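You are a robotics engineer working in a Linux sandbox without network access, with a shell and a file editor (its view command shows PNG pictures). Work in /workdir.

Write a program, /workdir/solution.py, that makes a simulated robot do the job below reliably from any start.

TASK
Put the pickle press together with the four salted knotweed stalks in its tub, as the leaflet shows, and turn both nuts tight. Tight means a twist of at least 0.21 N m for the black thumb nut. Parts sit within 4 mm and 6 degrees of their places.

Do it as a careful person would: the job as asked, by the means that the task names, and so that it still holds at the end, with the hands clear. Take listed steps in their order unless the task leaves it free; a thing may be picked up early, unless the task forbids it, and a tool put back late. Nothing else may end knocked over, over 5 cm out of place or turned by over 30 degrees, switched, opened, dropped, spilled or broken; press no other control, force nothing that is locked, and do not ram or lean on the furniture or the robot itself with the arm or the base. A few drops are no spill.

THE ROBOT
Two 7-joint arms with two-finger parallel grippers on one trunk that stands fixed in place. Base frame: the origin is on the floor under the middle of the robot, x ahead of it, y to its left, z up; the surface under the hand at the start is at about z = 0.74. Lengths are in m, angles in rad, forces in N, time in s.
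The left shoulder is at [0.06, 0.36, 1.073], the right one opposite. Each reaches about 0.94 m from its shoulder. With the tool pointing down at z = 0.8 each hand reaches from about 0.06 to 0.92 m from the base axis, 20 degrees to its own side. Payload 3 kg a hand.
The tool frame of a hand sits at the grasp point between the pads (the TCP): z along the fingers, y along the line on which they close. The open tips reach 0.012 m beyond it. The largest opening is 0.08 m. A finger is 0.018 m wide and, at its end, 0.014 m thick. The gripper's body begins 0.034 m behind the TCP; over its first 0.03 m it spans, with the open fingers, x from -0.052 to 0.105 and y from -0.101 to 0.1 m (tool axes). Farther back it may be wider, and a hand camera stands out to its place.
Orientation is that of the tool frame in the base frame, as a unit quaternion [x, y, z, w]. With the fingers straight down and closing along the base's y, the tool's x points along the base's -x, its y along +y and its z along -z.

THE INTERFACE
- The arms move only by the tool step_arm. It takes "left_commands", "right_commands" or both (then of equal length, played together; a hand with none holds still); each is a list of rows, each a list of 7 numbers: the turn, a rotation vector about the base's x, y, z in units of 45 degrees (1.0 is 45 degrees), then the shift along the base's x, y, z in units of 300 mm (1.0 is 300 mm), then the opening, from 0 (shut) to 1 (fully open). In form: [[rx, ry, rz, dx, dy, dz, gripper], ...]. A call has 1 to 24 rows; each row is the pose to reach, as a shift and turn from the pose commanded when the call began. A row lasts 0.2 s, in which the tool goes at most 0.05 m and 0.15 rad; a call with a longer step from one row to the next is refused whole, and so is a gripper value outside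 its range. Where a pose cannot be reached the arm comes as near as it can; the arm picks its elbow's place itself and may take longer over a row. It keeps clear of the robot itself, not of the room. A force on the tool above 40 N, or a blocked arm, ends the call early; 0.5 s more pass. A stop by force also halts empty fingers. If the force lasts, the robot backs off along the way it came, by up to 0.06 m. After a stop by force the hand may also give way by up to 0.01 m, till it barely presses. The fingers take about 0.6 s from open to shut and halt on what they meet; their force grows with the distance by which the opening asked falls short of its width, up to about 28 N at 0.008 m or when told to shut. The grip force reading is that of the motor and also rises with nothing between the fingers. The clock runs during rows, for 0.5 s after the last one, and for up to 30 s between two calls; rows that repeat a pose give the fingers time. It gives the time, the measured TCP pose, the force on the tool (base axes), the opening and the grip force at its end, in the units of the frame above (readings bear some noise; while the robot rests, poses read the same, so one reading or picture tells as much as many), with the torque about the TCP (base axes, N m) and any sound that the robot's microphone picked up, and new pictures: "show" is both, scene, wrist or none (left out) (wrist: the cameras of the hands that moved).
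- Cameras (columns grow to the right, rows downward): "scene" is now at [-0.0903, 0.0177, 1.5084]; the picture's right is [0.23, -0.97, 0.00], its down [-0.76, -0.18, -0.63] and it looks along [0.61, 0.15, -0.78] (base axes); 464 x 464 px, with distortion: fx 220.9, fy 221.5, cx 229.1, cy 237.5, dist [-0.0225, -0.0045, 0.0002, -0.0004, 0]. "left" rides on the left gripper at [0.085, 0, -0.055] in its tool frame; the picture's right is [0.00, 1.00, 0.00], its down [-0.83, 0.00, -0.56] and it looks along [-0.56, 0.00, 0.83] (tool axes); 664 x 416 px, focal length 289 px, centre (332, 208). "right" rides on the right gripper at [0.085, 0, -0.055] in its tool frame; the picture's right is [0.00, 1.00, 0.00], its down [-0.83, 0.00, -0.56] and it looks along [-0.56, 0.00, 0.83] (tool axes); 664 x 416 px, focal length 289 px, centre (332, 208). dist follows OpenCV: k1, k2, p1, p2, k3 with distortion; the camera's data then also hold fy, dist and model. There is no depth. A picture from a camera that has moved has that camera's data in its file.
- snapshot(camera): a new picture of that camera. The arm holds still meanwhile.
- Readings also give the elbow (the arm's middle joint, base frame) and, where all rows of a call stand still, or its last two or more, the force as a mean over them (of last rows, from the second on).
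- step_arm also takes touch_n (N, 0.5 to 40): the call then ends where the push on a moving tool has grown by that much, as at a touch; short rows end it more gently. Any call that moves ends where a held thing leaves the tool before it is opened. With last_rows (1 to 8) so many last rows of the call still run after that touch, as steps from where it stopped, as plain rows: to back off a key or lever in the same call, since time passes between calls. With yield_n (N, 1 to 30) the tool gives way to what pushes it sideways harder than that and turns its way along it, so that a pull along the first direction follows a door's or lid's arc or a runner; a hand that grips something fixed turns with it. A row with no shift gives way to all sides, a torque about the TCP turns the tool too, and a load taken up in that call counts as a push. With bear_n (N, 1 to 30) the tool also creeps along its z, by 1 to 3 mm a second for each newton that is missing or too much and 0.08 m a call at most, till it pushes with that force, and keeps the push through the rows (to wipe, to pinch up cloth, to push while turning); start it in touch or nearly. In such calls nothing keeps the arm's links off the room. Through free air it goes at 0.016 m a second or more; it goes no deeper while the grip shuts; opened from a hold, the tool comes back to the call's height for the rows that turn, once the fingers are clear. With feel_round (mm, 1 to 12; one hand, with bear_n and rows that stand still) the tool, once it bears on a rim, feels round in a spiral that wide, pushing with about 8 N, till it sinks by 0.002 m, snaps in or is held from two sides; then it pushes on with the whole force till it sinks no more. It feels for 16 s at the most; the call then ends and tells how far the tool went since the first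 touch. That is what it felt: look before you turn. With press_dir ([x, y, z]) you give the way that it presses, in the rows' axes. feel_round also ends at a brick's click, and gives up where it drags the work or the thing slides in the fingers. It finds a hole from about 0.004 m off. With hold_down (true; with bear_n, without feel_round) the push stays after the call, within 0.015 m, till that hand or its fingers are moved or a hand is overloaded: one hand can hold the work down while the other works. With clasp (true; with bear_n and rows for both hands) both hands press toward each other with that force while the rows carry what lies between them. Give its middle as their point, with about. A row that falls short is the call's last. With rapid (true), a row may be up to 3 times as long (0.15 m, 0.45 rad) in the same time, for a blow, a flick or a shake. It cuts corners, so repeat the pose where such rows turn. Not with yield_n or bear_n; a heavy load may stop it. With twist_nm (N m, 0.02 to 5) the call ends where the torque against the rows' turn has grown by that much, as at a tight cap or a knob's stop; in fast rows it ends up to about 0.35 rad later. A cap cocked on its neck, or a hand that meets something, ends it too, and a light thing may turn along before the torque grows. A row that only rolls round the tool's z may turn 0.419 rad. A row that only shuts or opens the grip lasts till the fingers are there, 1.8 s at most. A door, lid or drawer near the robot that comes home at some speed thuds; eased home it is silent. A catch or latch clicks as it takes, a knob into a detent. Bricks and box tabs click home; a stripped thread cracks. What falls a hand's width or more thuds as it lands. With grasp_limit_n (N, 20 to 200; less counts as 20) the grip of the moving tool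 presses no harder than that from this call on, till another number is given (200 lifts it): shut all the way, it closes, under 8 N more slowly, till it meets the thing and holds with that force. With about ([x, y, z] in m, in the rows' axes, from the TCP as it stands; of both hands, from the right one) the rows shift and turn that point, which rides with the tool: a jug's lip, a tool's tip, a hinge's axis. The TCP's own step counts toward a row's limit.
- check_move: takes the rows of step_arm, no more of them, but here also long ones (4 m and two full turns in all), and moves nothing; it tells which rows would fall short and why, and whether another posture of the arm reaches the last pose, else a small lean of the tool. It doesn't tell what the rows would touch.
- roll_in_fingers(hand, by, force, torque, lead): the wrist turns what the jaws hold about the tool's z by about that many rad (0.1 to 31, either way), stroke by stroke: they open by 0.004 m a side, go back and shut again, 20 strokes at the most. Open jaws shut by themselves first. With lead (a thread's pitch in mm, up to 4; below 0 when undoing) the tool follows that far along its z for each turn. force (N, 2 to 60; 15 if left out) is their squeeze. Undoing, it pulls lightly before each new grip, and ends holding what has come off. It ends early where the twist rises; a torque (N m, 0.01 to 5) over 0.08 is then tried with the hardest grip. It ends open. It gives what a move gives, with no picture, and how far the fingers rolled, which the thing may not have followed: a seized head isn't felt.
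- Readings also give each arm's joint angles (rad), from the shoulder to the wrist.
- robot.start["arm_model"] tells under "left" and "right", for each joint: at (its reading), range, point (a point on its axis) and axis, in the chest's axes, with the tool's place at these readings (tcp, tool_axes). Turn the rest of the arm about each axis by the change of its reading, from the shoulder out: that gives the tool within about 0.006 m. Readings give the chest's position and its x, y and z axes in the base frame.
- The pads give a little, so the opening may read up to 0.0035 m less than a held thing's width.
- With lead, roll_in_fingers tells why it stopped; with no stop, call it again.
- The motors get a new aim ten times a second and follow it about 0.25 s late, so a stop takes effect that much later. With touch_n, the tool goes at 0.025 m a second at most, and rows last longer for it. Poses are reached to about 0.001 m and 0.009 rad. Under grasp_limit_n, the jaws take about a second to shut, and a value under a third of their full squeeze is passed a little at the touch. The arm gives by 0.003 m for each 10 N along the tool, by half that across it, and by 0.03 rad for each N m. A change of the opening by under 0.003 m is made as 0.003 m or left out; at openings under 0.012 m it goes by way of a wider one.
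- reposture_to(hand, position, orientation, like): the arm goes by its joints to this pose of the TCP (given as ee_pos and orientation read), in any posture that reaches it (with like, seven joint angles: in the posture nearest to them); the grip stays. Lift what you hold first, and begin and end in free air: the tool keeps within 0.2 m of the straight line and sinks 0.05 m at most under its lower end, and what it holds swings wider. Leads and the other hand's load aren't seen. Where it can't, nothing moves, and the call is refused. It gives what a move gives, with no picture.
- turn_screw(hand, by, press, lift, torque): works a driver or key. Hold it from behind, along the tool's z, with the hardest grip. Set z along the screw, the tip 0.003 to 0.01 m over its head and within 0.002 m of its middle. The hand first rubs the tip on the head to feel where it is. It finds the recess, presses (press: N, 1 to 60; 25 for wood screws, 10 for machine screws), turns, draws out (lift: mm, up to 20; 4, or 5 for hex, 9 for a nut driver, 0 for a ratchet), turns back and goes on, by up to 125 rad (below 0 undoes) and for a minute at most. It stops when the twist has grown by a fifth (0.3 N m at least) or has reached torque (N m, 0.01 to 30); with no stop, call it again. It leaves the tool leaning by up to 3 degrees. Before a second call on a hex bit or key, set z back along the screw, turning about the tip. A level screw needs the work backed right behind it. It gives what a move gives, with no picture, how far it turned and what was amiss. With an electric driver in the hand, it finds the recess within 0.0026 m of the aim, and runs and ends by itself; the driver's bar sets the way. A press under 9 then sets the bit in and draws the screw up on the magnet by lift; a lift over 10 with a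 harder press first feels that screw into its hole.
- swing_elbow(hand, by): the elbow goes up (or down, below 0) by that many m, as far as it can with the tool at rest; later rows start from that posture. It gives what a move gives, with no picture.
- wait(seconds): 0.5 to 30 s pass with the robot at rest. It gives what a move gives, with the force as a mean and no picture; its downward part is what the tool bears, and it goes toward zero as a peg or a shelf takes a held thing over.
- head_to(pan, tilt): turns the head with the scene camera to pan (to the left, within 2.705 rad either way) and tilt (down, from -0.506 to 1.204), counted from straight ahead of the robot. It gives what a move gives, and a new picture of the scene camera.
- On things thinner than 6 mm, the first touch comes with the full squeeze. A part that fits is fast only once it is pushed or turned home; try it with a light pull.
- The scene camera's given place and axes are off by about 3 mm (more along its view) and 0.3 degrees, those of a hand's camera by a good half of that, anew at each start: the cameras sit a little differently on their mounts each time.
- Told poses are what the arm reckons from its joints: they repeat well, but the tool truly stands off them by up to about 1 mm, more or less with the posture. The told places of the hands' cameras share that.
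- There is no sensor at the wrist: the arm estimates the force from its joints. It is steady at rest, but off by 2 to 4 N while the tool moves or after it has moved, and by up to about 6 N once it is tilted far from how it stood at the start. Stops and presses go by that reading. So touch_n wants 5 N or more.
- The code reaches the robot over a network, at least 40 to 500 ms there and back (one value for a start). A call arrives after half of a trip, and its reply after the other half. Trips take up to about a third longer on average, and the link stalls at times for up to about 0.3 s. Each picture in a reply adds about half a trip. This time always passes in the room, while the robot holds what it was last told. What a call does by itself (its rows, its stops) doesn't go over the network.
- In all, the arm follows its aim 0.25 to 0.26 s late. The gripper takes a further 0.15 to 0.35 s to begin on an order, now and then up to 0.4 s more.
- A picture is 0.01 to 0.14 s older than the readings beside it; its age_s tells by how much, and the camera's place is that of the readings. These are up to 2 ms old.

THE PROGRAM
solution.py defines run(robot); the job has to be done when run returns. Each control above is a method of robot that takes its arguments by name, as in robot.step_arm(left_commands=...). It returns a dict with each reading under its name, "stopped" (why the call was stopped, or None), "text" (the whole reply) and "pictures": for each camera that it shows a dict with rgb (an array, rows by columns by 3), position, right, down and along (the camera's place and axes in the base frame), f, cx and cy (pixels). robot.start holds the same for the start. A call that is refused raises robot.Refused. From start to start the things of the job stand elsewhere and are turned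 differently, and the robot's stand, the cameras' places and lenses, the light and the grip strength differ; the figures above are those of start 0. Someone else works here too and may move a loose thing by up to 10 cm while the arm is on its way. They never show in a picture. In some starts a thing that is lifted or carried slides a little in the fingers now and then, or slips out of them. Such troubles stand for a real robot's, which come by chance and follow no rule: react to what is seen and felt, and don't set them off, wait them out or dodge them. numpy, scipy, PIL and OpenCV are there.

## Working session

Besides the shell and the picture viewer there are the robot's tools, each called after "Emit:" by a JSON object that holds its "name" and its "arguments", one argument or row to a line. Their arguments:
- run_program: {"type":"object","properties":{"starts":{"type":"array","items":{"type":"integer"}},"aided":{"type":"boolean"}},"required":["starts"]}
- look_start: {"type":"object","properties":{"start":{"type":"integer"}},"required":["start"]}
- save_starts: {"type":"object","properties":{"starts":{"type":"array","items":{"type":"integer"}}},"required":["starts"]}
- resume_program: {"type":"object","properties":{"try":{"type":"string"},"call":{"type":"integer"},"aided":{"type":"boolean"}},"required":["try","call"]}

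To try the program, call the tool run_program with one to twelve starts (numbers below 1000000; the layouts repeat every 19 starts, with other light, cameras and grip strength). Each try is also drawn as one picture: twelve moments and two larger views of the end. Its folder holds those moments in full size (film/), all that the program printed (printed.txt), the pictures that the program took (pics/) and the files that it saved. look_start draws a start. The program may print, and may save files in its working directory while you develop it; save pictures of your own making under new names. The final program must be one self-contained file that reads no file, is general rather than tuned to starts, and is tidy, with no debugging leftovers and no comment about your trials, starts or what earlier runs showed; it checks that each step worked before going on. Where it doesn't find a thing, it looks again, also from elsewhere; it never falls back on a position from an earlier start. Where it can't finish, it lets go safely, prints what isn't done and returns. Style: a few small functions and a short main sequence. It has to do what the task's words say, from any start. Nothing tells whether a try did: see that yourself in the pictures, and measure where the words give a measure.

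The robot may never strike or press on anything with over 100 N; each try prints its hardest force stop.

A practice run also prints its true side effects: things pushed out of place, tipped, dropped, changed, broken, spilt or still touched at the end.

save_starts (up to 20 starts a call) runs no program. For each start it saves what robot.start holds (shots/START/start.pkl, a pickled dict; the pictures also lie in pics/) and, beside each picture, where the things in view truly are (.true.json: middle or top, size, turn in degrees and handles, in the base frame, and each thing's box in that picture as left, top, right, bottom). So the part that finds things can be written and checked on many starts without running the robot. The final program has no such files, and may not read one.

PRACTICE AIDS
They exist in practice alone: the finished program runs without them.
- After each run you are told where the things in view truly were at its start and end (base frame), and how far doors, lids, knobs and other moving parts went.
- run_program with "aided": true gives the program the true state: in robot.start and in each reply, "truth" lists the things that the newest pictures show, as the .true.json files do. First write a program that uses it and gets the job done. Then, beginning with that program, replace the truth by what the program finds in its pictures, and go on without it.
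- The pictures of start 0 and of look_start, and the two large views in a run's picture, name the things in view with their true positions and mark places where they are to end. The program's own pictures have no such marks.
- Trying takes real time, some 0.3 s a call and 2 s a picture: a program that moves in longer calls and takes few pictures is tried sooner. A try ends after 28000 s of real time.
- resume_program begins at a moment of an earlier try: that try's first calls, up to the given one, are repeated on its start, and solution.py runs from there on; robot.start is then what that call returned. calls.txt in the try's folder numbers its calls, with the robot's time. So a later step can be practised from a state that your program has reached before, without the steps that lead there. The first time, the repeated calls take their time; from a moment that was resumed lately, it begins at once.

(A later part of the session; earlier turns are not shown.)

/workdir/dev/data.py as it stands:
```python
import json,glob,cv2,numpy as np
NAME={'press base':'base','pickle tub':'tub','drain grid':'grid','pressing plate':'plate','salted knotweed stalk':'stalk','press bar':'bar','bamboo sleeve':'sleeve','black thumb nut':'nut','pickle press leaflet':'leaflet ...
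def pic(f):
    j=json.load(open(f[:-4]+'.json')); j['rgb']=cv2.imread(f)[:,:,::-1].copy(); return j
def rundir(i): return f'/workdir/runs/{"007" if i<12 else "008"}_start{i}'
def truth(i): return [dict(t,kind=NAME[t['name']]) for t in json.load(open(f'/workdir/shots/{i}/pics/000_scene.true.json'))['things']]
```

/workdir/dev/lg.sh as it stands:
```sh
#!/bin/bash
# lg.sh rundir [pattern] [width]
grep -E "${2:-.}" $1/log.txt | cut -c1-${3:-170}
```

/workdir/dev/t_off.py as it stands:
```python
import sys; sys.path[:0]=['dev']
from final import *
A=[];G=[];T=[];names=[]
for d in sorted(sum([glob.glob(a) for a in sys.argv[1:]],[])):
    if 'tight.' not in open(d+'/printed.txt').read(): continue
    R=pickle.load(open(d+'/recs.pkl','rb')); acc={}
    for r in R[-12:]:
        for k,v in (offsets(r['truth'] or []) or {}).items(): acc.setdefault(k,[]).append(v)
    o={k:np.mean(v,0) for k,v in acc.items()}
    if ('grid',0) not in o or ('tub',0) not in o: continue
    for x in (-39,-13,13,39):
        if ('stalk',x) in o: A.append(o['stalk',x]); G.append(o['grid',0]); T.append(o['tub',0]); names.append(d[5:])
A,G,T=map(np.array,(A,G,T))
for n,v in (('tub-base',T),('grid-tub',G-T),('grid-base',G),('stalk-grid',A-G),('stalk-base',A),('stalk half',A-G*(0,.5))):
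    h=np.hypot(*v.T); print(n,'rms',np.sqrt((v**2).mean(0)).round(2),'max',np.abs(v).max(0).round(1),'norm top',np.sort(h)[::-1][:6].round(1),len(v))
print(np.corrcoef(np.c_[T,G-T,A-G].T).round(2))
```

Emit:
{"name": "run_program", "arguments": {
  "starts": [50,51,52,53,54,55,58,59,60,61,67,74],
  "aided": true
}}

```text
start 50: the program ran to its end; ended at 748 s after 532 calls; force stops 1, the hardest at 40 N; side effects: none; picture: runs/029_start50/film.png
truly, at the start (base frame, m): press base middle [0.404, 0.002, 0.798], turned -89.0 degrees; pickle tub middle [0.471, 0.36, 0.771], turned 99.0 degrees; drain grid middle [0.319, 0.33, 0.758], turned -33.0 degrees; pressing plate middle [0.313, 0.201, 0.767], turned 0.0 degrees; salted knotweed stalk middle [0.398, 0.21, 0.757], turned -90.0 degrees; salted knotweed stalk middle [0.553, 0.092, 0.748], turned -92.0 degrees; salted knotweed stalk middle [0.454, 0.21, 0.757], turned -90.0 degrees; salted knotweed stalk middle [0.608, 0.203, 0.749], turned 72.0 degrees; press bar middle [0.381, -0.251, 0.757], turned 6.0 degrees; bamboo sleeve middle [0.491, -0.362, 0.771], turned 128.0 degrees; bamboo sleeve middle [0.409, -0.182, 0.78], turned -84.0 degrees; black thumb nut middle [0.333, -0.171, 0.757], turned -40.0 degrees; black thumb nut middle [0.273, -0.089, 0.748], turned -102.0 degrees; pickle press leaflet middle [0.715, -0.021, 0.873], turned -88.0 degrees; pickling board middle [0.385, 0.285, 0.749], turned -90.0 degrees; fittings board middle [0.377, -0.216, 0.753], turned -84.0 degrees
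truly, at the end (base frame, m): press base middle [0.405, 0.001, 0.798], turned -91.0 degrees; pickle tub middle [0.405, 0.001, 0.782], turned 89.0 degrees; drain grid middle [0.406, 0.002, 0.773], turned -90.0 degrees; pressing plate middle [0.405, 0.0, 0.803], turned -91.0 degrees; press bar middle [0.404, 0.001, 0.829], turned 89.0 degrees; bamboo sleeve middle [0.404, -0.082, 0.791], turned 113.0 degrees; bamboo sleeve middle [0.406, 0.084, 0.791], turned -83.0 degrees; black thumb nut middle [0.405, 0.084, 0.846], turned -93.0 degrees; black thumb nut middle [0.404, -0.082, 0.846], turned -152.0 degrees; fittings board middle [0.377, -0.216, 0.753], turned -84.0 degrees; pickling board middle [0.385, 0.285, 0.749], turned -90.0 degrees
The press is put together and both nuts are tight.

start 51: the program ran to its end; ended at 516 s after 369 calls; force stops 2, the hardest at 40 N; side effects: none; picture: runs/029_start51/film.png
truly, at the start (base frame, m): press base middle [0.391, -0.057, 0.798], turned -95.0 degrees; pickle tub middle [0.607, 0.34, 0.762], turned 118.0 degrees; drain grid middle [0.303, 0.345, 0.758], turned -66.0 degrees; pressing plate middle [0.298, 0.181, 0.767], turned -167.0 degrees; salted knotweed stalk middle [0.398, 0.16, 0.757], turned -90.0 degrees; salted knotweed stalk middle [0.426, 0.16, 0.757], turned -90.0 degrees; salted knotweed stalk middle [0.454, 0.16, 0.757], turned -90.0 degrees; salted knotweed stalk middle [0.552, 0.182, 0.748], turned -109.0 degrees; press bar middle [0.385, -0.295, 0.757], turned 0.0 degrees; bamboo sleeve middle [0.497, -0.112, 0.771], turned -61.0 degrees; bamboo sleeve middle [0.42, -0.23, 0.78], turned -90.0 degrees; black thumb nut middle [0.354, -0.211, 0.757], turned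 135.0 degrees; black thumb nut middle [0.265, -0.135, 0.748], turned -173.0 degrees; pickling board middle [0.385, 0.235, 0.749], turned -90.0 degrees; pickle press leaflet middle [0.718, -0.074, 0.873], turned -97.0 degrees; fittings board middle [0.385, -0.26, 0.753], turned -90.0 degrees
truly, at the end (base frame, m): press base middle [0.392, -0.058, 0.798], turned -95.0 degrees; pickle tub middle [0.392, -0.058, 0.782], turned 85.0 degrees; drain grid middle [0.392, -0.059, 0.773], turned 85.0 degrees; pressing plate middle [0.392, -0.058, 0.803], turned -95.0 degrees; salted knotweed stalk middle [0.389, -0.097, 0.776], turned 176.0 degrees; press bar middle [0.393, -0.058, 0.829], turned 85.0 degrees; bamboo sleeve middle [0.385, -0.14, 0.791], turned -73.0 degrees; bamboo sleeve middle [0.4, 0.025, 0.791], turned -94.0 degrees; black thumb nut middle [0.354, -0.211, 0.757], turned 135.0 degrees; black thumb nut middle [0.399, 0.025, 0.853], turned 175.0 degrees; fittings board middle [0.385, -0.26, 0.753], turned -90.0 degrees
Taking stock again: the right arm was stopped: stopped in row 1 (right hand): the arm was blocked (forearm on something outside); the commanded pose is now the measured one.
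Taking stock again: the right arm was stopped: stopped in row 5 (right hand): the force on the tool passed its limit at 40 N (the readings are from after the stop); the commanded pose is now the measured one.
Taking stock again: the right arm was stopped: stopped in row 3 (right hand): the arm was blocked; the commanded pose is now the measured one.
Taking stock again: the right arm was stopped: stopped in row 3 (right hand): the arm was blocked (forearm on something outside); the commanded pose is now the measured one.
Taking stock again: the right arm was stopped: stopped in row 3 (right hand): the arm was blocked; the commanded pose is now the measured one.
Taking stock again: the right arm was stopped: stopped in row 3 (right hand): the arm was blocked (forearm on something outside); the commanded pose is now the measured one.
Taking stock again: the right arm was stopped: stopped in row 2 (right hand): the arm was blocked (forearm on something outside); the commanded pose is now the measured one.
Taking stock again: the right arm was stopped: stopped in row 2 (right hand): the force on the tool passed its limit at 40 N (the readings are from after the stop); the commanded pose is now the measured one.
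Taking stock again: the right arm was stopped: stopped in row 2 (right hand): the arm was blocked; the commanded pose is now the measured one.
Taking stock again: the right arm was stopped: stopped in row 1 (right hand): the arm was blocked; the commanded pose is now the measured one.
Taking stock again: the right arm was stopped: stopped in row 1 (right hand): the arm was blocked (forearm on something outside); the commanded pose is now the measured one.
Taking stock again: the right arm was stopped: stopped in row 1 (right hand): the arm was blocked (forearm on something outside); the commanded pose is now the measured one.
Taking stock again: the right arm was stopped: stopped in row 14 (right hand): the arm was blocked (forearm on something outside); the commanded pose is now the measured one.
Taking stock again: the right arm was stopped: stopped in row 4 (right hand): the arm was blocked; the commanded pose is now the measured one.
Not done: fitting the nut, tightening the nuts.

start 52: the program ran to its end; ended at 896 s after 595 calls; force stops 0; side effects: none; picture: runs/029_start52/film.png
truly, at the start (base frame, m): press base middle [0.546, -0.102, 0.798], turned -98.0 degrees; pickle tub middle [0.783, 0.281, 0.762], turned 132.0 degrees; drain grid middle [0.51, 0.328, 0.758], turned 114.0 degrees; pressing plate middle [0.452, 0.12, 0.767], turned -33.0 degrees; salted knotweed stalk middle [0.548, 0.11, 0.757], turned -90.0 degrees; salted knotweed stalk middle [0.576, 0.11, 0.757], turned -90.0 degrees; salted knotweed stalk middle [0.717, 0.102, 0.749], turned -125.0 degrees; salted knotweed stalk middle [0.673, -0.018, 0.748], turned -46.0 degrees; press bar middle [0.539, -0.357, 0.757], turned 7.0 degrees; bamboo sleeve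 middle [0.693, -0.277, 0.75], turned -83.0 degrees; bamboo sleeve middle [0.567, -0.288, 0.78], turned -83.0 degrees; black thumb nut middle [0.502, -0.295, 0.757], turned 97.0 degrees; black thumb nut middle [0.409, -0.035, 0.748], turned 10.0 degrees; fittings board middle [0.535, -0.322, 0.753], turned -83.0 degrees; pickling board middle [0.535, 0.185, 0.749], turned -90.0 degrees; pickle press leaflet middle [0.826, -0.108, 0.873], turned -89.0 degrees
truly, at the end (base frame, m): press base middle [0.545, -0.1, 0.798], turned -99.0 degrees; pickle tub middle [0.545, -0.099, 0.782], turned 81.0 degrees; drain grid middle [0.544, -0.101, 0.773], turned -99.0 degrees; pressing plate middle [0.545, -0.1, 0.803], turned -99.0 degrees; salted knotweed stalk middle [0.539, -0.14, 0.776], turned -9.0 degrees; press bar middle [0.545, -0.1, 0.829], turned 81.0 degrees; bamboo sleeve middle [0.557, -0.018, 0.791], turned 102.0 degrees; bamboo sleeve middle [0.531, -0.182, 0.791], turned -62.0 degrees; black thumb nut middle [0.532, -0.182, 0.846], turned 22.0 degrees; black thumb nut middle [0.558, -0.018, 0.846], turned -68.0 degrees; fittings board middle [0.535, -0.322, 0.753], turned -83.0 degrees
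Taking stock again: the grid slipped out of the fingers.
Taking stock again: the grid slipped out of the fingers.
Taking stock again: the sleeve slipped out of the fingers.
The press is put together and both nuts are tight.

start 53: the program ran to its end; ended at 598 s after 483 calls; force stops 0; side effects: none; picture: runs/029_start53/film.png
truly, at the start (base frame, m): press base middle [0.372, -0.114, 0.798], turned 171.0 degrees; pickle tub middle [0.53, 0.292, 0.77], turned -82.0 degrees; drain grid middle [0.392, 0.329, 0.758], turned -179.0 degrees; pressing plate middle [0.303, 0.176, 0.767], turned 14.0 degrees; salted knotweed stalk middle [0.431, 0.131, 0.757], turned -80.0 degrees; salted knotweed stalk middle [0.458, 0.136, 0.757], turned -80.0 degrees; salted knotweed stalk middle [0.486, 0.141, 0.757], turned -80.0 degrees; salted knotweed stalk middle [0.513, 0.146, 0.757], turned -80.0 degrees; press bar middle [0.385, -0.345, 0.757], turned 0.0 degrees; bamboo sleeve middle [0.535, -0.13, 0.771], turned -153.0 degrees; bamboo sleeve middle [0.396, -0.295, 0.78], turned -40.0 degrees; black thumb nut middle [0.336, -0.273, 0.757], turned 0.0 degrees; black thumb nut middle [0.345, -0.438, 0.748], turned -50.0 degrees; fittings board middle [0.385, -0.31, 0.753], turned -90.0 degrees; pickling board middle [0.404, 0.203, 0.749], turned -80.0 degrees; pickle press leaflet middle [0.685, -0.143, 0.873], turned -91.0 degrees
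truly, at the end (base frame, m): press base middle [0.374, -0.113, 0.798], turned 169.0 degrees; pickle tub middle [0.373, -0.113, 0.782], turned -11.0 degrees; drain grid middle [0.373, -0.113, 0.773], turned 168.0 degrees; pressing plate middle [0.373, -0.113, 0.803], turned -11.0 degrees; salted knotweed stalk middle [0.334, -0.105, 0.776], turned -102.0 degrees; salted knotweed stalk middle [0.361, -0.11, 0.776], turned -102.0 degrees; salted knotweed stalk middle [0.384, -0.116, 0.776], turned -102.0 degrees; salted knotweed stalk middle [0.411, -0.121, 0.776], turned -101.0 degrees; press bar middle [0.374, -0.112, 0.829], turned -11.0 degrees; bamboo sleeve middle [0.292, -0.097, 0.791], turned -167.0 degrees; bamboo sleeve middle [0.454, -0.128, 0.791], turned -21.0 degrees; black thumb nut middle [0.455, -0.128, 0.846], turned -17.0 degrees; black thumb nut middle [0.292, -0.097, 0.846], turned -63.0 degrees; fittings board middle [0.385, -0.31, 0.753], turned -90.0 degrees; pickle press leaflet middle [0.685, -0.143, 0.873], turned -91.0 degrees
The press is put together and both nuts are tight.

start 54: the program ran to its end; ended at 686 s after 523 calls; force stops 0; side effects: none; picture: runs/029_start54/film.png
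truly, at the start (base frame, m): press base middle [0.45, -0.11, 0.798], turned -83.0 degrees; pickle tub middle [0.499, 0.26, 0.771], turned -90.0 degrees; drain grid middle [0.369, 0.26, 0.758], turned -90.0 degrees; pressing plate middle [0.356, 0.08, 0.767], turned 9.0 degrees; salted knotweed stalk middle [0.448, 0.11, 0.757], turned -90.0 degrees; salted knotweed stalk middle [0.587, 0.065, 0.748], turned -110.0 degrees; salted knotweed stalk middle [0.613, 0.214, 0.748], turned 146.0 degrees; salted knotweed stalk middle [0.592, -0.16, 0.748], turned -76.0 degrees; press bar middle [0.429, -0.352, 0.757], turned -179.0 degrees; bamboo sleeve middle [0.594, -0.24, 0.771], turned 151.0 degrees; bamboo sleeve middle [0.468, -0.277, 0.78], turned -89.0 degrees; black thumb nut middle [0.405, -0.299, 0.757], turned 63.0 degrees; black thumb nut middle [0.333, -0.154, 0.748], turned 48.0 degrees; fittings board middle [0.433, -0.308, 0.753], turned -89.0 degrees; pickling board middle [0.435, 0.185, 0.749], turned -90.0 degrees; pickle press leaflet middle [0.754, -0.124, 0.873], turned -82.0 degrees
truly, at the end (base frame, m): press base middle [0.45, -0.11, 0.798], turned -85.0 degrees; pickle tub middle [0.449, -0.111, 0.782], turned -85.0 degrees; drain grid middle [0.449, -0.109, 0.773], turned 95.0 degrees; pressing plate middle [0.45, -0.11, 0.803], turned 95.0 degrees; salted knotweed stalk middle [0.445, -0.071, 0.776], turned 5.0 degrees; salted knotweed stalk middle [0.448, -0.096, 0.776], turned -175.0 degrees; salted knotweed stalk middle [0.451, -0.122, 0.776], turned -175.0 degrees; salted knotweed stalk middle [0.453, -0.148, 0.776], turned 5.0 degrees; press bar middle [0.45, -0.11, 0.829], turned -85.0 degrees; bamboo sleeve middle [0.457, -0.193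, 0.791], turned 161.0 degrees; bamboo sleeve middle [0.443, -0.028, 0.791], turned -85.0 degrees; black thumb nut middle [0.457, -0.193, 0.846], turned 31.0 degrees; black thumb nut middle [0.442, -0.028, 0.846], turned 38.0 degrees; fittings board middle [0.433, -0.308, 0.753], turned -89.0 degrees
The press is put together and both nuts are tight.

start 55: the program ran to its end; ended at 736 s after 506 calls; force stops 0; side effects: none; picture: runs/029_start55/film.png
truly, at the start (base frame, m): press base middle [0.462, -0.116, 0.798], turned -90.0 degrees; pickle tub middle [0.505, 0.296, 0.771], turned 180.0 degrees; drain grid middle [0.344, 0.284, 0.758], turned -138.0 degrees; pressing plate middle [0.353, 0.116, 0.767], turned 75.0 degrees; salted knotweed stalk middle [0.567, -0.039, 0.748], turned -65.0 degrees; salted knotweed stalk middle [0.476, 0.11, 0.757], turned -90.0 degrees; salted knotweed stalk middle [0.57, 0.152, 0.756], turned -172.0 degrees; salted knotweed stalk middle [0.604, 0.206, 0.748], turned 34.0 degrees; press bar middle [0.435, -0.345, 0.757], turned 0.0 degrees; bamboo sleeve middle [0.585, -0.118, 0.771], turned 29.0 degrees; bamboo sleeve middle [0.47, -0.28, 0.78], turned -90.0 degrees; black thumb nut middle [0.423, -0.289, 0.757], turned -85.0 degrees; black thumb nut middle [0.33, -0.158, 0.748], turned -85.0 degrees; pickle press leaflet middle [0.757, -0.102, 0.873], turned -98.0 degrees; fittings board middle [0.435, -0.31, 0.753], turned -90.0 degrees; pickling board middle [0.435, 0.185, 0.749], turned -90.0 degrees
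truly, at the end (base frame, m): press base middle [0.461, -0.119, 0.798], turned -91.0 degrees; pickle tub middle [0.461, -0.119, 0.782], turned 89.0 degrees; drain grid middle [0.46, -0.12, 0.773], turned 89.0 degrees; pressing plate middle [0.461, -0.12, 0.803], turned 90.0 degrees; press bar middle [0.461, -0.119, 0.829], turned 89.0 degrees; bamboo sleeve middle [0.459, -0.202, 0.791], turned 12.0 degrees; bamboo sleeve middle [0.462, -0.036, 0.791], turned -112.0 degrees; black thumb nut middle [0.46, -0.202, 0.846], turned -157.0 degrees; black thumb nut middle [0.462, -0.036, 0.846], turned -95.0 degrees; fittings board middle [0.435, -0.31, 0.753], turned -90.0 degrees
The press is put together and both nuts are tight.

start 58: the program ran to its end; ended at 659 s after 497 calls; force stops 0; side effects: none; picture: runs/029_start58/film.png
truly, at the start (base frame, m): press base middle [0.366, -0.033, 0.798], turned 161.0 degrees; pickle tub middle [0.445, 0.315, 0.771], turned -88.0 degrees; drain grid middle [0.292, 0.309, 0.758], turned -111.0 degrees; pressing plate middle [0.292, 0.138, 0.767], turned 15.0 degrees; salted knotweed stalk middle [0.4, 0.163, 0.757], turned -88.0 degrees; salted knotweed stalk middle [0.542, 0.024, 0.748], turned 64.0 degrees; salted knotweed stalk middle [0.456, 0.165, 0.757], turned -88.0 degrees; salted knotweed stalk middle [0.596, 0.204, 0.749], turned 94.0 degrees; press bar middle [0.385, -0.295, 0.757], turned 0.0 degrees; bamboo sleeve middle [0.536, -0.145, 0.771], turned -143.0 degrees; bamboo sleeve middle [0.43, -0.242, 0.78], turned -118.0 degrees; black thumb nut middle [0.376, -0.245, 0.757], turned 107.0 degrees; black thumb nut middle [0.241, -0.231, 0.748], turned -179.0 degrees;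 pickling board middle [0.384, 0.238, 0.749], turned -88.0 degrees; pickle press leaflet middle [0.702, -0.01, 0.873], turned -94.0 degrees; fittings board middle [0.385, -0.26, 0.753], turned -90.0 degrees
truly, at the end (base frame, m): press base middle [0.366, -0.031, 0.798], turned 159.0 degrees; pickle tub middle [0.365, -0.03, 0.782], turned -21.0 degrees; drain grid middle [0.365, -0.032, 0.773], turned 159.0 degrees; pressing plate middle [0.365, -0.03, 0.803], turned -22.0 degrees; salted knotweed stalk middle [0.402, -0.047, 0.776], turned 69.0 degrees; press bar middle [0.365, -0.031, 0.829], turned 159.0 degrees; bamboo sleeve middle [0.442, -0.061, 0.791], turned -90.0 degrees; bamboo sleeve middle [0.288, -0.002, 0.791], turned -75.0 degrees; black thumb nut middle [0.288, -0.001, 0.846], turned 31.0 degrees; black thumb nut middle [0.443, -0.061, 0.846], turned 96.0 degrees; fittings board middle [0.385, -0.26, 0.753], turned -90.0 degrees
The press is put together and both nuts are tight.

start 59: the program ran to its end; ended at 847 s after 632 calls; force stops 0; side effects: none; picture: runs/029_start59/film.png
truly, at the start (base frame, m): press base middle [0.401, 0.011, 0.798], turned -84.0 degrees; pickle tub middle [0.441, 0.382, 0.771], turned -91.0 degrees; drain grid middle [0.298, 0.423, 0.758], turned 51.0 degrees; pressing plate middle [0.306, 0.252, 0.767], turned 83.0 degrees; salted knotweed stalk middle [0.52, 0.023, 0.748], turned 108.0 degrees; salted knotweed stalk middle [0.53, 0.161, 0.748], turned 93.0 degrees; salted knotweed stalk middle [0.444, 0.232, 0.757], turned -91.0 degrees; salted knotweed stalk middle [0.555, 0.288, 0.748], turned -89.0 degrees; press bar middle [0.399, -0.251, 0.757], turned 6.0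 degrees; bamboo sleeve middle [0.386, -0.342, 0.771], turned -164.0 degrees; bamboo sleeve middle [0.405, -0.196, 0.78], turned -141.0 degrees; black thumb nut middle [0.344, -0.183, 0.757], turned -61.0 degrees; black thumb nut middle [0.253, -0.169, 0.752], turned 155.0 degrees; fittings board middle [0.396, -0.216, 0.753], turned -84.0 degrees; pickling board middle [0.375, 0.308, 0.749], turned -91.0 degrees; pickle press leaflet middle [0.693, -0.003, 0.873], turned -81.0 degrees
truly, at the end (base frame, m): press base middle [0.4, 0.012, 0.798], turned -87.0 degrees; pickle tub middle [0.399, 0.011, 0.782], turned -88.0 degrees; drain grid middle [0.401, 0.01, 0.773], turned 93.0 degrees; pressing plate middle [0.399, 0.011, 0.803], turned 92.0 degrees; press bar middle [0.4, 0.011, 0.829], turned 92.0 degrees; bamboo sleeve middle [0.404, -0.072, 0.791], turned -157.0 degrees; bamboo sleeve middle [0.396, 0.094, 0.791], turned -138.0 degrees; black thumb nut middle [0.404, -0.071, 0.846], turned -154.0 degrees; black thumb nut middle [0.396, 0.094, 0.846], turned 151.0 degrees; fittings board middle [0.396, -0.216, 0.753], turned -84.0 degrees; pickling board middle [0.375, 0.309, 0.749], turned -91.0 degrees
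Taking stock again: the tub slipped out of the fingers.
The press is put together and both nuts are tight.

start 60: the program ran to its end; ended at 692 s after 549 calls; force stops 0; side effects: none; picture: runs/029_start60/film.png
truly, at the start (base frame, m): press base middle [0.416, -0.008, 0.798], turned -94.0 degrees; pickle tub middle [0.449, 0.36, 0.771], turned -90.0 degrees; drain grid middle [0.295, 0.364, 0.758], turned -177.0 degrees; pressing plate middle [0.301, 0.193, 0.767], turned -44.0 degrees; salted knotweed stalk middle [0.549, 0.385, 0.748], turned -88.0 degrees; salted knotweed stalk middle [0.426, 0.21, 0.757], turned -90.0 degrees; salted knotweed stalk middle [0.537, 0.022, 0.748], turned 70.0 degrees; salted knotweed stalk middle [0.574, 0.228, 0.748], turned 140.0 degrees; press bar middle [0.379, -0.251, 0.757], turned 2.0 degrees; bamboo sleeve middle [0.541, -0.193, 0.771], turned -130.0 degrees; bamboo sleeve middle [0.412, -0.185, 0.78], turned -88.0 degrees; black thumb nut middle [0.358, -0.179, 0.757], turned 176.0 degrees; black thumb nut middle [0.253, -0.099, 0.748], turned 78.0 degrees; pickle press leaflet middle [0.698, -0.049, 0.873], turned -82.0 degrees; fittings board middle [0.378, -0.216, 0.753], turned -88.0 degrees; pickling board middle [0.385, 0.285, 0.749], turned -90.0 degrees
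truly, at the end (base frame, m): press base middle [0.416, -0.009, 0.798], turned -97.0 degrees; pickle tub middle [0.415, -0.01, 0.782], turned -97.0 degrees; drain grid middle [0.416, -0.009, 0.773], turned 82.0 degrees; pressing plate middle [0.415, -0.01, 0.803], turned -97.0 degrees; salted knotweed stalk middle [0.41, -0.047, 0.776], turned 173.0 degrees; press bar middle [0.417, -0.009, 0.829], turned 83.0 degrees; bamboo sleeve middle [0.426, 0.073, 0.791], turned -90.0 degrees; bamboo sleeve middle [0.406, -0.092, 0.791], turned -94.0 degrees; black thumb nut middle [0.406, -0.092, 0.846], turned 144.0 degrees; black thumb nut middle [0.426, 0.073, 0.846], turned 79.0 degrees; fittings board middle [0.378, -0.216, 0.753], turned -88.0 degrees; pickling board middle [0.385, 0.285, 0.749], turned -90.0 degrees
The press is put together and both nuts are tight.

start 61: the program ran to its end; ended at 635 s after 493 calls; force stops 0; side effects: none; picture: runs/029_start61/film.png
truly, at the start (base frame, m): press base middle [0.371, -0.043, 0.798], turned 53.0 degrees; pickle tub middle [0.425, 0.341, 0.771], turned 105.0 degrees; drain grid middle [0.279, 0.318, 0.758], turned 110.0 degrees; pressing plate middle [0.315, 0.178, 0.767], turned -87.0 degrees; salted knotweed stalk middle [0.556, 0.306, 0.748], turned -148.0 degrees; salted knotweed stalk middle [0.422, 0.184, 0.757], turned -87.0 degrees; salted knotweed stalk middle [0.45, 0.185, 0.757], turned -87.0 degrees; salted knotweed stalk middle [0.538, -0.062, 0.748], turned -117.0 degrees; press bar middle [0.365, -0.294, 0.757], turned -169.0 degrees; bamboo sleeve middle [0.473, -0.36, 0.771], turned -104.0 degrees; bamboo sleeve middle [0.42, -0.23, 0.78], turned -90.0 degrees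; black thumb nut middle [0.355, -0.23, 0.757], turned 90.0 degrees; black thumb nut middle [0.24, -0.213, 0.748], turned 13.0 degrees; pickle press leaflet middle [0.707, -0.07, 0.873], turned -98.0 degrees; fittings board middle [0.385, -0.26, 0.753], turned -90.0 degrees; pickling board middle [0.377, 0.256, 0.749], turned -87.0 degrees
truly, at the end (base frame, m): press base middle [0.37, -0.048, 0.798], turned 53.0 degrees; pickle tub middle [0.37, -0.047, 0.782], turned 53.0 degrees; drain grid middle [0.37, -0.048, 0.773], turned 53.0 degrees; pressing plate middle [0.371, -0.047, 0.803], turned -127.0 degrees; salted knotweed stalk middle [0.347, -0.079, 0.776], turned 144.0 degrees; press bar middle [0.37, -0.048, 0.829], turned -128.0 degrees; bamboo sleeve middle [0.421, 0.018, 0.791], turned -88.0 degrees; bamboo sleeve middle [0.32, -0.113, 0.791], turned -127.0 degrees; black thumb nut middle [0.32, -0.114, 0.846], turned 48.0 degrees; black thumb nut middle [0.421, 0.018, 0.846], turned 118.0 degrees; fittings board middle [0.385, -0.26, 0.753], turned -90.0 degrees
The press is put together and both nuts are tight.

start 67: the program ran to its end; ended at 841 s after 573 calls; force stops 0; side effects: none; picture: runs/029_start67/film.png
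truly, at the start (base frame, m): press base middle [0.363, -0.098, 0.798], turned -170.0 degrees; pickle tub middle [0.537, 0.242, 0.768], turned -172.0 degrees; drain grid middle [0.336, 0.379, 0.756], turned 165.0 degrees; pressing plate middle [0.29, 0.164, 0.767], turned 119.0 degrees; salted knotweed stalk middle [0.491, -0.208, 0.748], turned -1.0 degrees; salted knotweed stalk middle [0.414, 0.128, 0.757], turned -91.0 degrees; salted knotweed stalk middle [0.548, 0.031, 0.748], turned -75.0 degrees; salted knotweed stalk middle [0.373, 0.003, 0.748], turned 144.0 degrees; press bar middle [0.389, -0.341, 0.757], turned -4.0 degrees; bamboo sleeve middle [0.553, -0.359, 0.75], turned -92.0 degrees; bamboo sleeve middle [0.428, -0.278, 0.78], turned -94.0 degrees; black thumb nut middle [0.363, -0.274, 0.757], turned 86.0 degrees; black thumb nut middle [0.314, -0.286, 0.757], turned 106.0 degrees; fittings board middle [0.391, -0.306, 0.753], turned -94.0 degrees; pickling board middle [0.373, 0.203, 0.749], turned -91.0 degrees; pickle press leaflet middle [0.713, -0.101, 0.873], turned -94.0 degrees
truly, at the end (base frame, m): press base middle [0.364, -0.096, 0.798], turned -171.0 degrees; pickle tub middle [0.363, -0.096, 0.782], turned -171.0 degrees; drain grid middle [0.363, -0.097, 0.773], turned 9.0 degrees; pressing plate middle [0.364, -0.095, 0.803], turned 9.0 degrees; salted knotweed stalk middle [0.377, -0.094, 0.776], turned -81.0 degrees; salted knotweed stalk middle [0.349, -0.099, 0.776], turned -81.0 degrees; salted knotweed stalk middle [0.402, -0.09, 0.776], turned -81.0 degrees; salted knotweed stalk middle [0.325, -0.102, 0.776], turned 99.0 degrees; press bar middle [0.365, -0.096, 0.829], turned 9.0 degrees; bamboo sleeve middle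 [0.282, -0.109, 0.791], turned -162.0 degrees; bamboo sleeve middle [0.446, -0.083, 0.791], turned -87.0 degrees; black thumb nut middle [0.446, -0.083, 0.846], turned 68.0 degrees; black thumb nut middle [0.282, -0.11, 0.846], turned 69.0 degrees; fittings board middle [0.391, -0.306, 0.753], turned -94.0 degrees
The press is put together and both nuts are tight.

start 74: the program ran to its end; ended at 778 s after 491 calls; force stops 0; side effects: none; picture: runs/029_start74/film.png
truly, at the start (base frame, m): press base middle [0.462, -0.116, 0.798], turned -90.0 degrees; pickle tub middle [0.505, 0.296, 0.771], turned 180.0 degrees; drain grid middle [0.344, 0.284, 0.758], turned -138.0 degrees; pressing plate middle [0.353, 0.116, 0.767], turned 75.0 degrees; salted knotweed stalk middle [0.567, -0.039, 0.748], turned -65.0 degrees; salted knotweed stalk middle [0.476, 0.11, 0.757], turned -90.0 degrees; salted knotweed stalk middle [0.57, 0.152, 0.756], turned -172.0 degrees; salted knotweed stalk middle [0.604, 0.206, 0.748], turned 34.0 degrees; press bar middle [0.435, -0.345, 0.757], turned 0.0 degrees; bamboo sleeve middle [0.585, -0.118, 0.771], turned 29.0 degrees; bamboo sleeve middle [0.47, -0.28, 0.78], turned -90.0 degrees; black thumb nut middle [0.423, -0.289, 0.757], turned -85.0 degrees; black thumb nut middle [0.33, -0.158, 0.748], turned -85.0 degrees; pickling board middle [0.435, 0.185, 0.749], turned -90.0 degrees; pickle press leaflet middle [0.757, -0.102, 0.873], turned -98.0 degrees; fittings board middle [0.435, -0.31, 0.753], turned -90.0 degrees
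truly, at the end (base frame, m): press base middle [0.46, -0.117, 0.798], turned -93.0 degrees; pickle tub middle [0.459, -0.117, 0.782], turned 87.0 degrees; drain grid middle [0.459, -0.118, 0.773], turned 87.0 degrees; pressing plate middle [0.459, -0.117, 0.803], turned 87.0 degrees; salted knotweed stalk middle [0.458, -0.157, 0.776], turned 177.0 degrees; press bar middle [0.46, -0.117, 0.829], turned 87.0 degrees; bamboo sleeve middle [0.455, -0.2, 0.791], turned 30.0 degrees; bamboo sleeve middle [0.464, -0.034, 0.791], turned -114.0 degrees; black thumb nut middle [0.455, -0.199, 0.846], turned -160.0 degrees; black thumb nut middle [0.464, -0.034, 0.846], turned -89.0 degrees; fittings board middle [0.435, -0.31, 0.753], turned -90.0 degrees
The press is put together and both nuts are tight.
```

```bash
cd /workdir; python3 dev/final.py runs/029_*; for r in runs/029_*; do [ $r = runs/029_start51 ] && continue; echo "== $r"; dev/lg.sh $r 'TROUBLE|SHORT|restanced|elbow|SET DOWN|propped|fallen|insert False|limit' 190; done; python3 dev/t_off.py 'runs/029_*'
```

```text
029_start50 tub -0.0, 0.7 grid -1.0, 1.0 plate  1.0, 0.7 stalks -2.0,-1.0 | -0.7,-0.6 |  0.0,-0.8 | -1.0,-0.3  max 2.2
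029_start51 tub  0.7, 0.1 grid  1.0, 0.1 plate  0.0, 0.0 stalks  1.5,-0.3 |  1.6, 0.0 |  1.8,-0.7 |  0.8, 0.5  max 1.9
029_start52 tub -1.0,-0.2 grid  0.4,-0.3 plate -0.7,-0.1 stalks  1.4, 1.1 |  0.7, 0.8 |  1.3,-0.8 |  0.8, 0.2  max 1.8
029_start53 tub  0.9, 0.8 grid  0.9, 0.8 plate  0.9, 0.8 stalks  1.1, 1.9 |  2.6, 1.2 |  0.2, 0.0 |  1.7,-0.0  max 2.9
029_start54 tub  0.9,-1.1 grid -1.1,-0.9 plate  0.0, 0.0 stalks -0.3,-1.1 | -1.1,-0.6 | -1.0,-0.2 | -0.8,-0.1  max 1.4
029_start55 tub  0.7, 0.0 grid  1.7,-1.0 plate  1.0, 0.0 stalks  2.0,-1.0 |  2.7,-1.2 |  2.0,-0.7 |  1.0, 0.7  max 2.9
029_start58 tub  0.4,-0.2 grid  0.3, 1.9 plate  1.3,-0.6 stalks -1.0, 1.8 |  1.6, 1.7 |  1.6, 1.0 | -0.4, 2.7  max 2.7
029_start59 tub  1.0,-0.4 grid  2.1, 1.6 plate  1.0,-0.4 stalks  3.0, 0.6 |  2.0,-0.4 |  2.0, 0.2 |  1.1, 0.9  max 3.0
029_start60 tub  0.4,-0.3 grid -0.7,-0.1 plate  1.1,-0.9 stalks -0.7,-2.1 | -0.5,-2.2 | -0.4,-1.6 | -1.3,-1.2  max 2.2
029_start61 tub  0.8, 0.6 grid  0.0, 0.0 plate  1.4,-0.2 stalks  0.4,-0.3 | -1.4,-0.8 | -0.4,-1.8 | -0.6,-1.1  max 1.8
029_start67 tub  1.0,-0.2 grid  1.1, 0.8 plate -0.2,-1.0 stalks  0.5, 0.0 | -0.2, 0.1 |  2.3, 0.6 |  0.5,-0.2  max 2.4
029_start74 tub  0.0,-0.3 grid  1.0,-0.3 plate -0.6,-0.4 stalks  1.4,-1.5 |  1.0, 0.2 |  0.0, 0.2 |  1.0, 0.3  max 2.1
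== runs/029_start50
[8 7s]  propped stalk 0.65->0.75 d[-0.2 -0.1  1.4] r[-0.1 -3.4 -0.1] err[-0.4  0.1  0.3] yaw-92 err[-0.6  0.   1.7] yaw-92
[485 683s]   step {'bear_n': 17} stopped in row 1 (right hand): the force on the tool passed its limit at 40 N (the reading  T 0.37 F [1.0, -1.1, -0.5] w 0.0283 q7 -2.599 z 0.8545
== runs/029_start52
[47 74s] TROUBLE the grid slipped out of the fingers
[68 112s] TROUBLE the grid slipped out of the fingers
[252 368s] SET DOWN [0.496 0.125 0.78 ]
[256 379s] TROUBLE the sleeve slipped out of the fingers
[269 415s]   elbow right [-0.0508, -0.529, 1.3298] tool [0.4099, -0.4202, 1.0496]
== runs/029_start53
== runs/029_start54
[8 7s]  propped plate 0.70->0.78 d[1.2 3.2 8.7] r[ 6.5  1.2 -0.4] err[0.1 0.4 0.1] yaw9 err[1.7 1.5 8.7] yaw9
[156 199s]  restanced plate err[0.6 0.5 0. ] yaw9
== runs/029_start55
== runs/029_start58
== runs/029_start59
[19 29s] TROUBLE the tub slipped out of the fingers
[34 60s]  restanced tub err[1.8 1.3 0.6] yaw-91
[73 103s] SET DOWN [0.401 0.364 0.749]
[339 432s] SET DOWN [0.451 0.337 0.749]
== runs/029_start60
[253 289s]  insert False d[ -1.8  -0.8 106.1] r[ 0.1 -0.3 -0.2]
== runs/029_start61
== runs/029_start67
[18 34s] SET DOWN [0.389 0.228 0.758]
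[230 314s] SET DOWN [ 0.514 -0.221  0.75 ]
[258 356s] SET DOWN [0.364 0.179 0.78 ]
== runs/029_start74
tub-base rms [0.7  0.56] max [1.  1.1] norm top [1.4 1.4 1.4 1.4 1.1 1.1] 44
grid-tub rms [1.02 0.95] max [1.7 2. ] norm top [2.2 2.2 2.2 2.2 2.1 2.1] 44
grid-base rms [1.1  0.93] max [1.8 2. ] norm top [2.3 2.3 2.3 2.3 2.  2. ] 44
stalk-grid rms [0.74 1.01] max [1.5 2. ] norm top [2.1 2.  2.  1.9 1.9 1.6] 44
stalk-base rms [1.35 1.08] max [2.8 2.6] norm top [2.9 2.7 2.6 2.6 2.4 2.4] 44
stalk half rms [1.35 0.94] max [2.8 2.2] norm top [2.8 2.7 2.5 2.5 2.3 2.3] 44
[[ 1.   -0.11 -0.29  0.16 -0.23 -0.06]
 [-0.11  1.    0.05 -0.29  0.06 -0.14]
 [-0.29  0.05  1.    0.11  0.13  0.3 ]
 [ 0.16 -0.29  0.11  1.   -0.03 -0.18]
 [-0.23  0.06  0.13 -0.03  1.    0.08]
 [-0.06 -0.14  0.3  -0.18  0.08  1.  ]]
```

```bash
cd /workdir && dev/lg.sh runs/029_start51 'TROUBLE|SHORT|restanced|elbow|SET DOWN|PICK (nut|bar|sle)|blocked|limit' 230 | head -40
```

```text
[192 251s] PICK sleeve right at [ 0.497 -0.111  0.77 ] g[0] cost 0.8 lean 0,0
[212 278s] PICK sleeve right at [ 0.421 -0.23   0.779] g[0] cost 0.8 lean 0,0
[232 306s] PICK bar right at [ 0.386 -0.295  0.749] g[0] cost 0.4 lean 0,0
[242 324s]   elbow right [0.1688, -0.6159, 1.2439] tool [0.3879, -0.2955, 0.7856]
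[242 324s]   step {} stopped in row 1 (right hand): the arm was blocked (forearm on something outside); the com {'the right forearm leant on something, up to 64 N': ''} T 0.03 F [-0.4, -0.3, -0.7] w 0.0316 q7 1.196 z 0.7856
[242 324s] TROUBLE the right arm was stopped: stopped in row 1 (right hand): the arm was blocked (forearm on something outside); the commanded pose is now the measured one
[243 326s] SET DOWN [ 0.492 -0.432  0.74 ]
[245 329s]   step {} stopped in row 5 (right hand): the force on the tool passed its limit at 40 N (the reading {'the right forearm leant on something, up to 24 N': ''} T -0.01 F [-0.5, 0.2, -1.4] w 0.0316 q7 0.731 z 0.8449
[245 329s] TROUBLE the right arm was stopped: stopped in row 5 (right hand): the force on the tool passed its limit at 40 N (the readings are from after the stop); the commanded pose is now the measured one
[246 331s] SET DOWN [ 0.492 -0.432  0.74 ]
[248 333s]   elbow right [0.112, -0.631, 1.2478] tool [0.4935, -0.4331, 0.8537]
[248 333s]   step {} stopped in row 3 (right hand): the arm was blocked; the commanded pose is now the measured {'the right forearm leant on something, up to 37 N': ''} T 0.03 F [-0.3, -0.7, -1.1] w 0.0316 q7 0.616 z 0.8537
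[248 333s] TROUBLE the right arm was stopped: stopped in row 3 (right hand): the arm was blocked; the commanded pose is now the measured one
[249 335s] SET DOWN [ 0.492 -0.432  0.74 ]
[251 337s]   step {} stopped in row 3 (right hand): the arm was blocked (forearm on something outside); the com {'the right forearm leant on something, up to 145 N': ''} T 0.0 F [-0.8, -0.2, -0.3] w 0.0316 q7 0.611 z 0.8537
[251 337s] TROUBLE the right arm was stopped: stopped in row 3 (right hand): the arm was blocked (forearm on something outside); the commanded pose is now the measured one
[252 339s] SET DOWN [ 0.492 -0.432  0.74 ]
[254 342s]   step {} stopped in row 3 (right hand): the arm was blocked; the commanded pose is now the measured {'the right forearm leant on something, up to 124 N': ''} T -0.09 F [0.3, -0.9, -0.2] w 0.0316 q7 0.609 z 0.8449
[254 342s] TROUBLE the right arm was stopped: stopped in row 3 (right hand): the arm was blocked; the commanded pose is now the measured one
[255 344s] SET DOWN [ 0.492 -0.432  0.74 ]
[257 347s]   step {} stopped in row 3 (right hand): the arm was blocked (forearm on something outside); the com {'the right forearm leant on something, up to 132 N': ''} T -0.11 F [-2.2, 0.2, 0.6] w 0.0316 q7 0.62 z 0.8234
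[257 347s] TROUBLE the right arm was stopped: stopped in row 3 (right hand): the arm was blocked (forearm on something outside); the commanded pose is now the measured one
[258 349s] SET DOWN [ 0.492 -0.432  0.74 ]
[260 352s]   step {} stopped in row 2 (right hand): the arm was blocked (forearm on something outside); the com {'the right forearm leant on something, up to 37 N': ''} T -0.13 F [-0.9, -1.0, -2.6] w 0.0316 q7 0.581 z 0.8212
[260 352s] TROUBLE the right arm was stopped: stopped in row 2 (right hand): the arm was blocked (forearm on something outside); the commanded pose is now the measured one
[261 354s] SET DOWN [ 0.492 -0.432  0.74 ]
[263 356s]   step {} stopped in row 2 (right hand): the force on the tool passed its limit at 40 N (the reading {'the right forearm leant on something, up to 82 N': ''} T -0.21 F [0.6, -0.6, -2.3] w 0.0316 q7 0.63 z 0.7976
[263 356s] TROUBLE the right arm was stopped: stopped in row 2 (right hand): the force on the tool passed its limit at 40 N (the readings are from after the stop); the commanded pose is now the measured one
[264 358s] SET DOWN [ 0.492 -0.432  0.74 ]
[267 362s]   step {} stopped in row 2 (right hand): the arm was blocked; the commanded pose is now the measured {'the right forearm leant on something, up to 31 N': ''} T -0.04 F [-0.2, -0.8, -2.3] w 0.0316 q7 0.595 z 0.7937
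[267 362s] TROUBLE the right arm was stopped: stopped in row 2 (right hand): the arm was blocked; the commanded pose is now the measured one
[268 364s] SET DOWN [ 0.492 -0.432  0.74 ]
[273 369s]   step {} stopped in row 1 (right hand): the arm was blocked; the commanded pose is now the measured {'the right forearm leant on something, up to 18 N': ''} T 0.05 F [-0.5, -1.4, -3.2] w 0.0316 q7 0.651 z 0.7702
[273 369s] TROUBLE the right arm was stopped: stopped in row 1 (right hand): the arm was blocked; the commanded pose is now the measured one
[274 371s] SET DOWN [ 0.492 -0.432  0.74 ]
[279 377s]   step {} stopped in row 1 (right hand): the arm was blocked (forearm on something outside); the com {'the right forearm leant on something, up to 36 N': ''} T 0.05 F [0.6, 1.4, -0.9] w 0.0316 q7 0.613 z 0.7665
[279 377s] TROUBLE the right arm was stopped: stopped in row 1 (right hand): the arm was blocked (forearm on something outside); the commanded pose is now the measured one
[280 379s] SET DOWN [ 0.492 -0.432  0.74 ]
[300 409s] PICK bar right at [ 0.492 -0.431  0.74 ] g[0] cost 0.4 lean 0,0
[320 435s] PICK nut right at [ 0.355 -0.21   0.749] g[0] cost 0.1 lean 1,0
```

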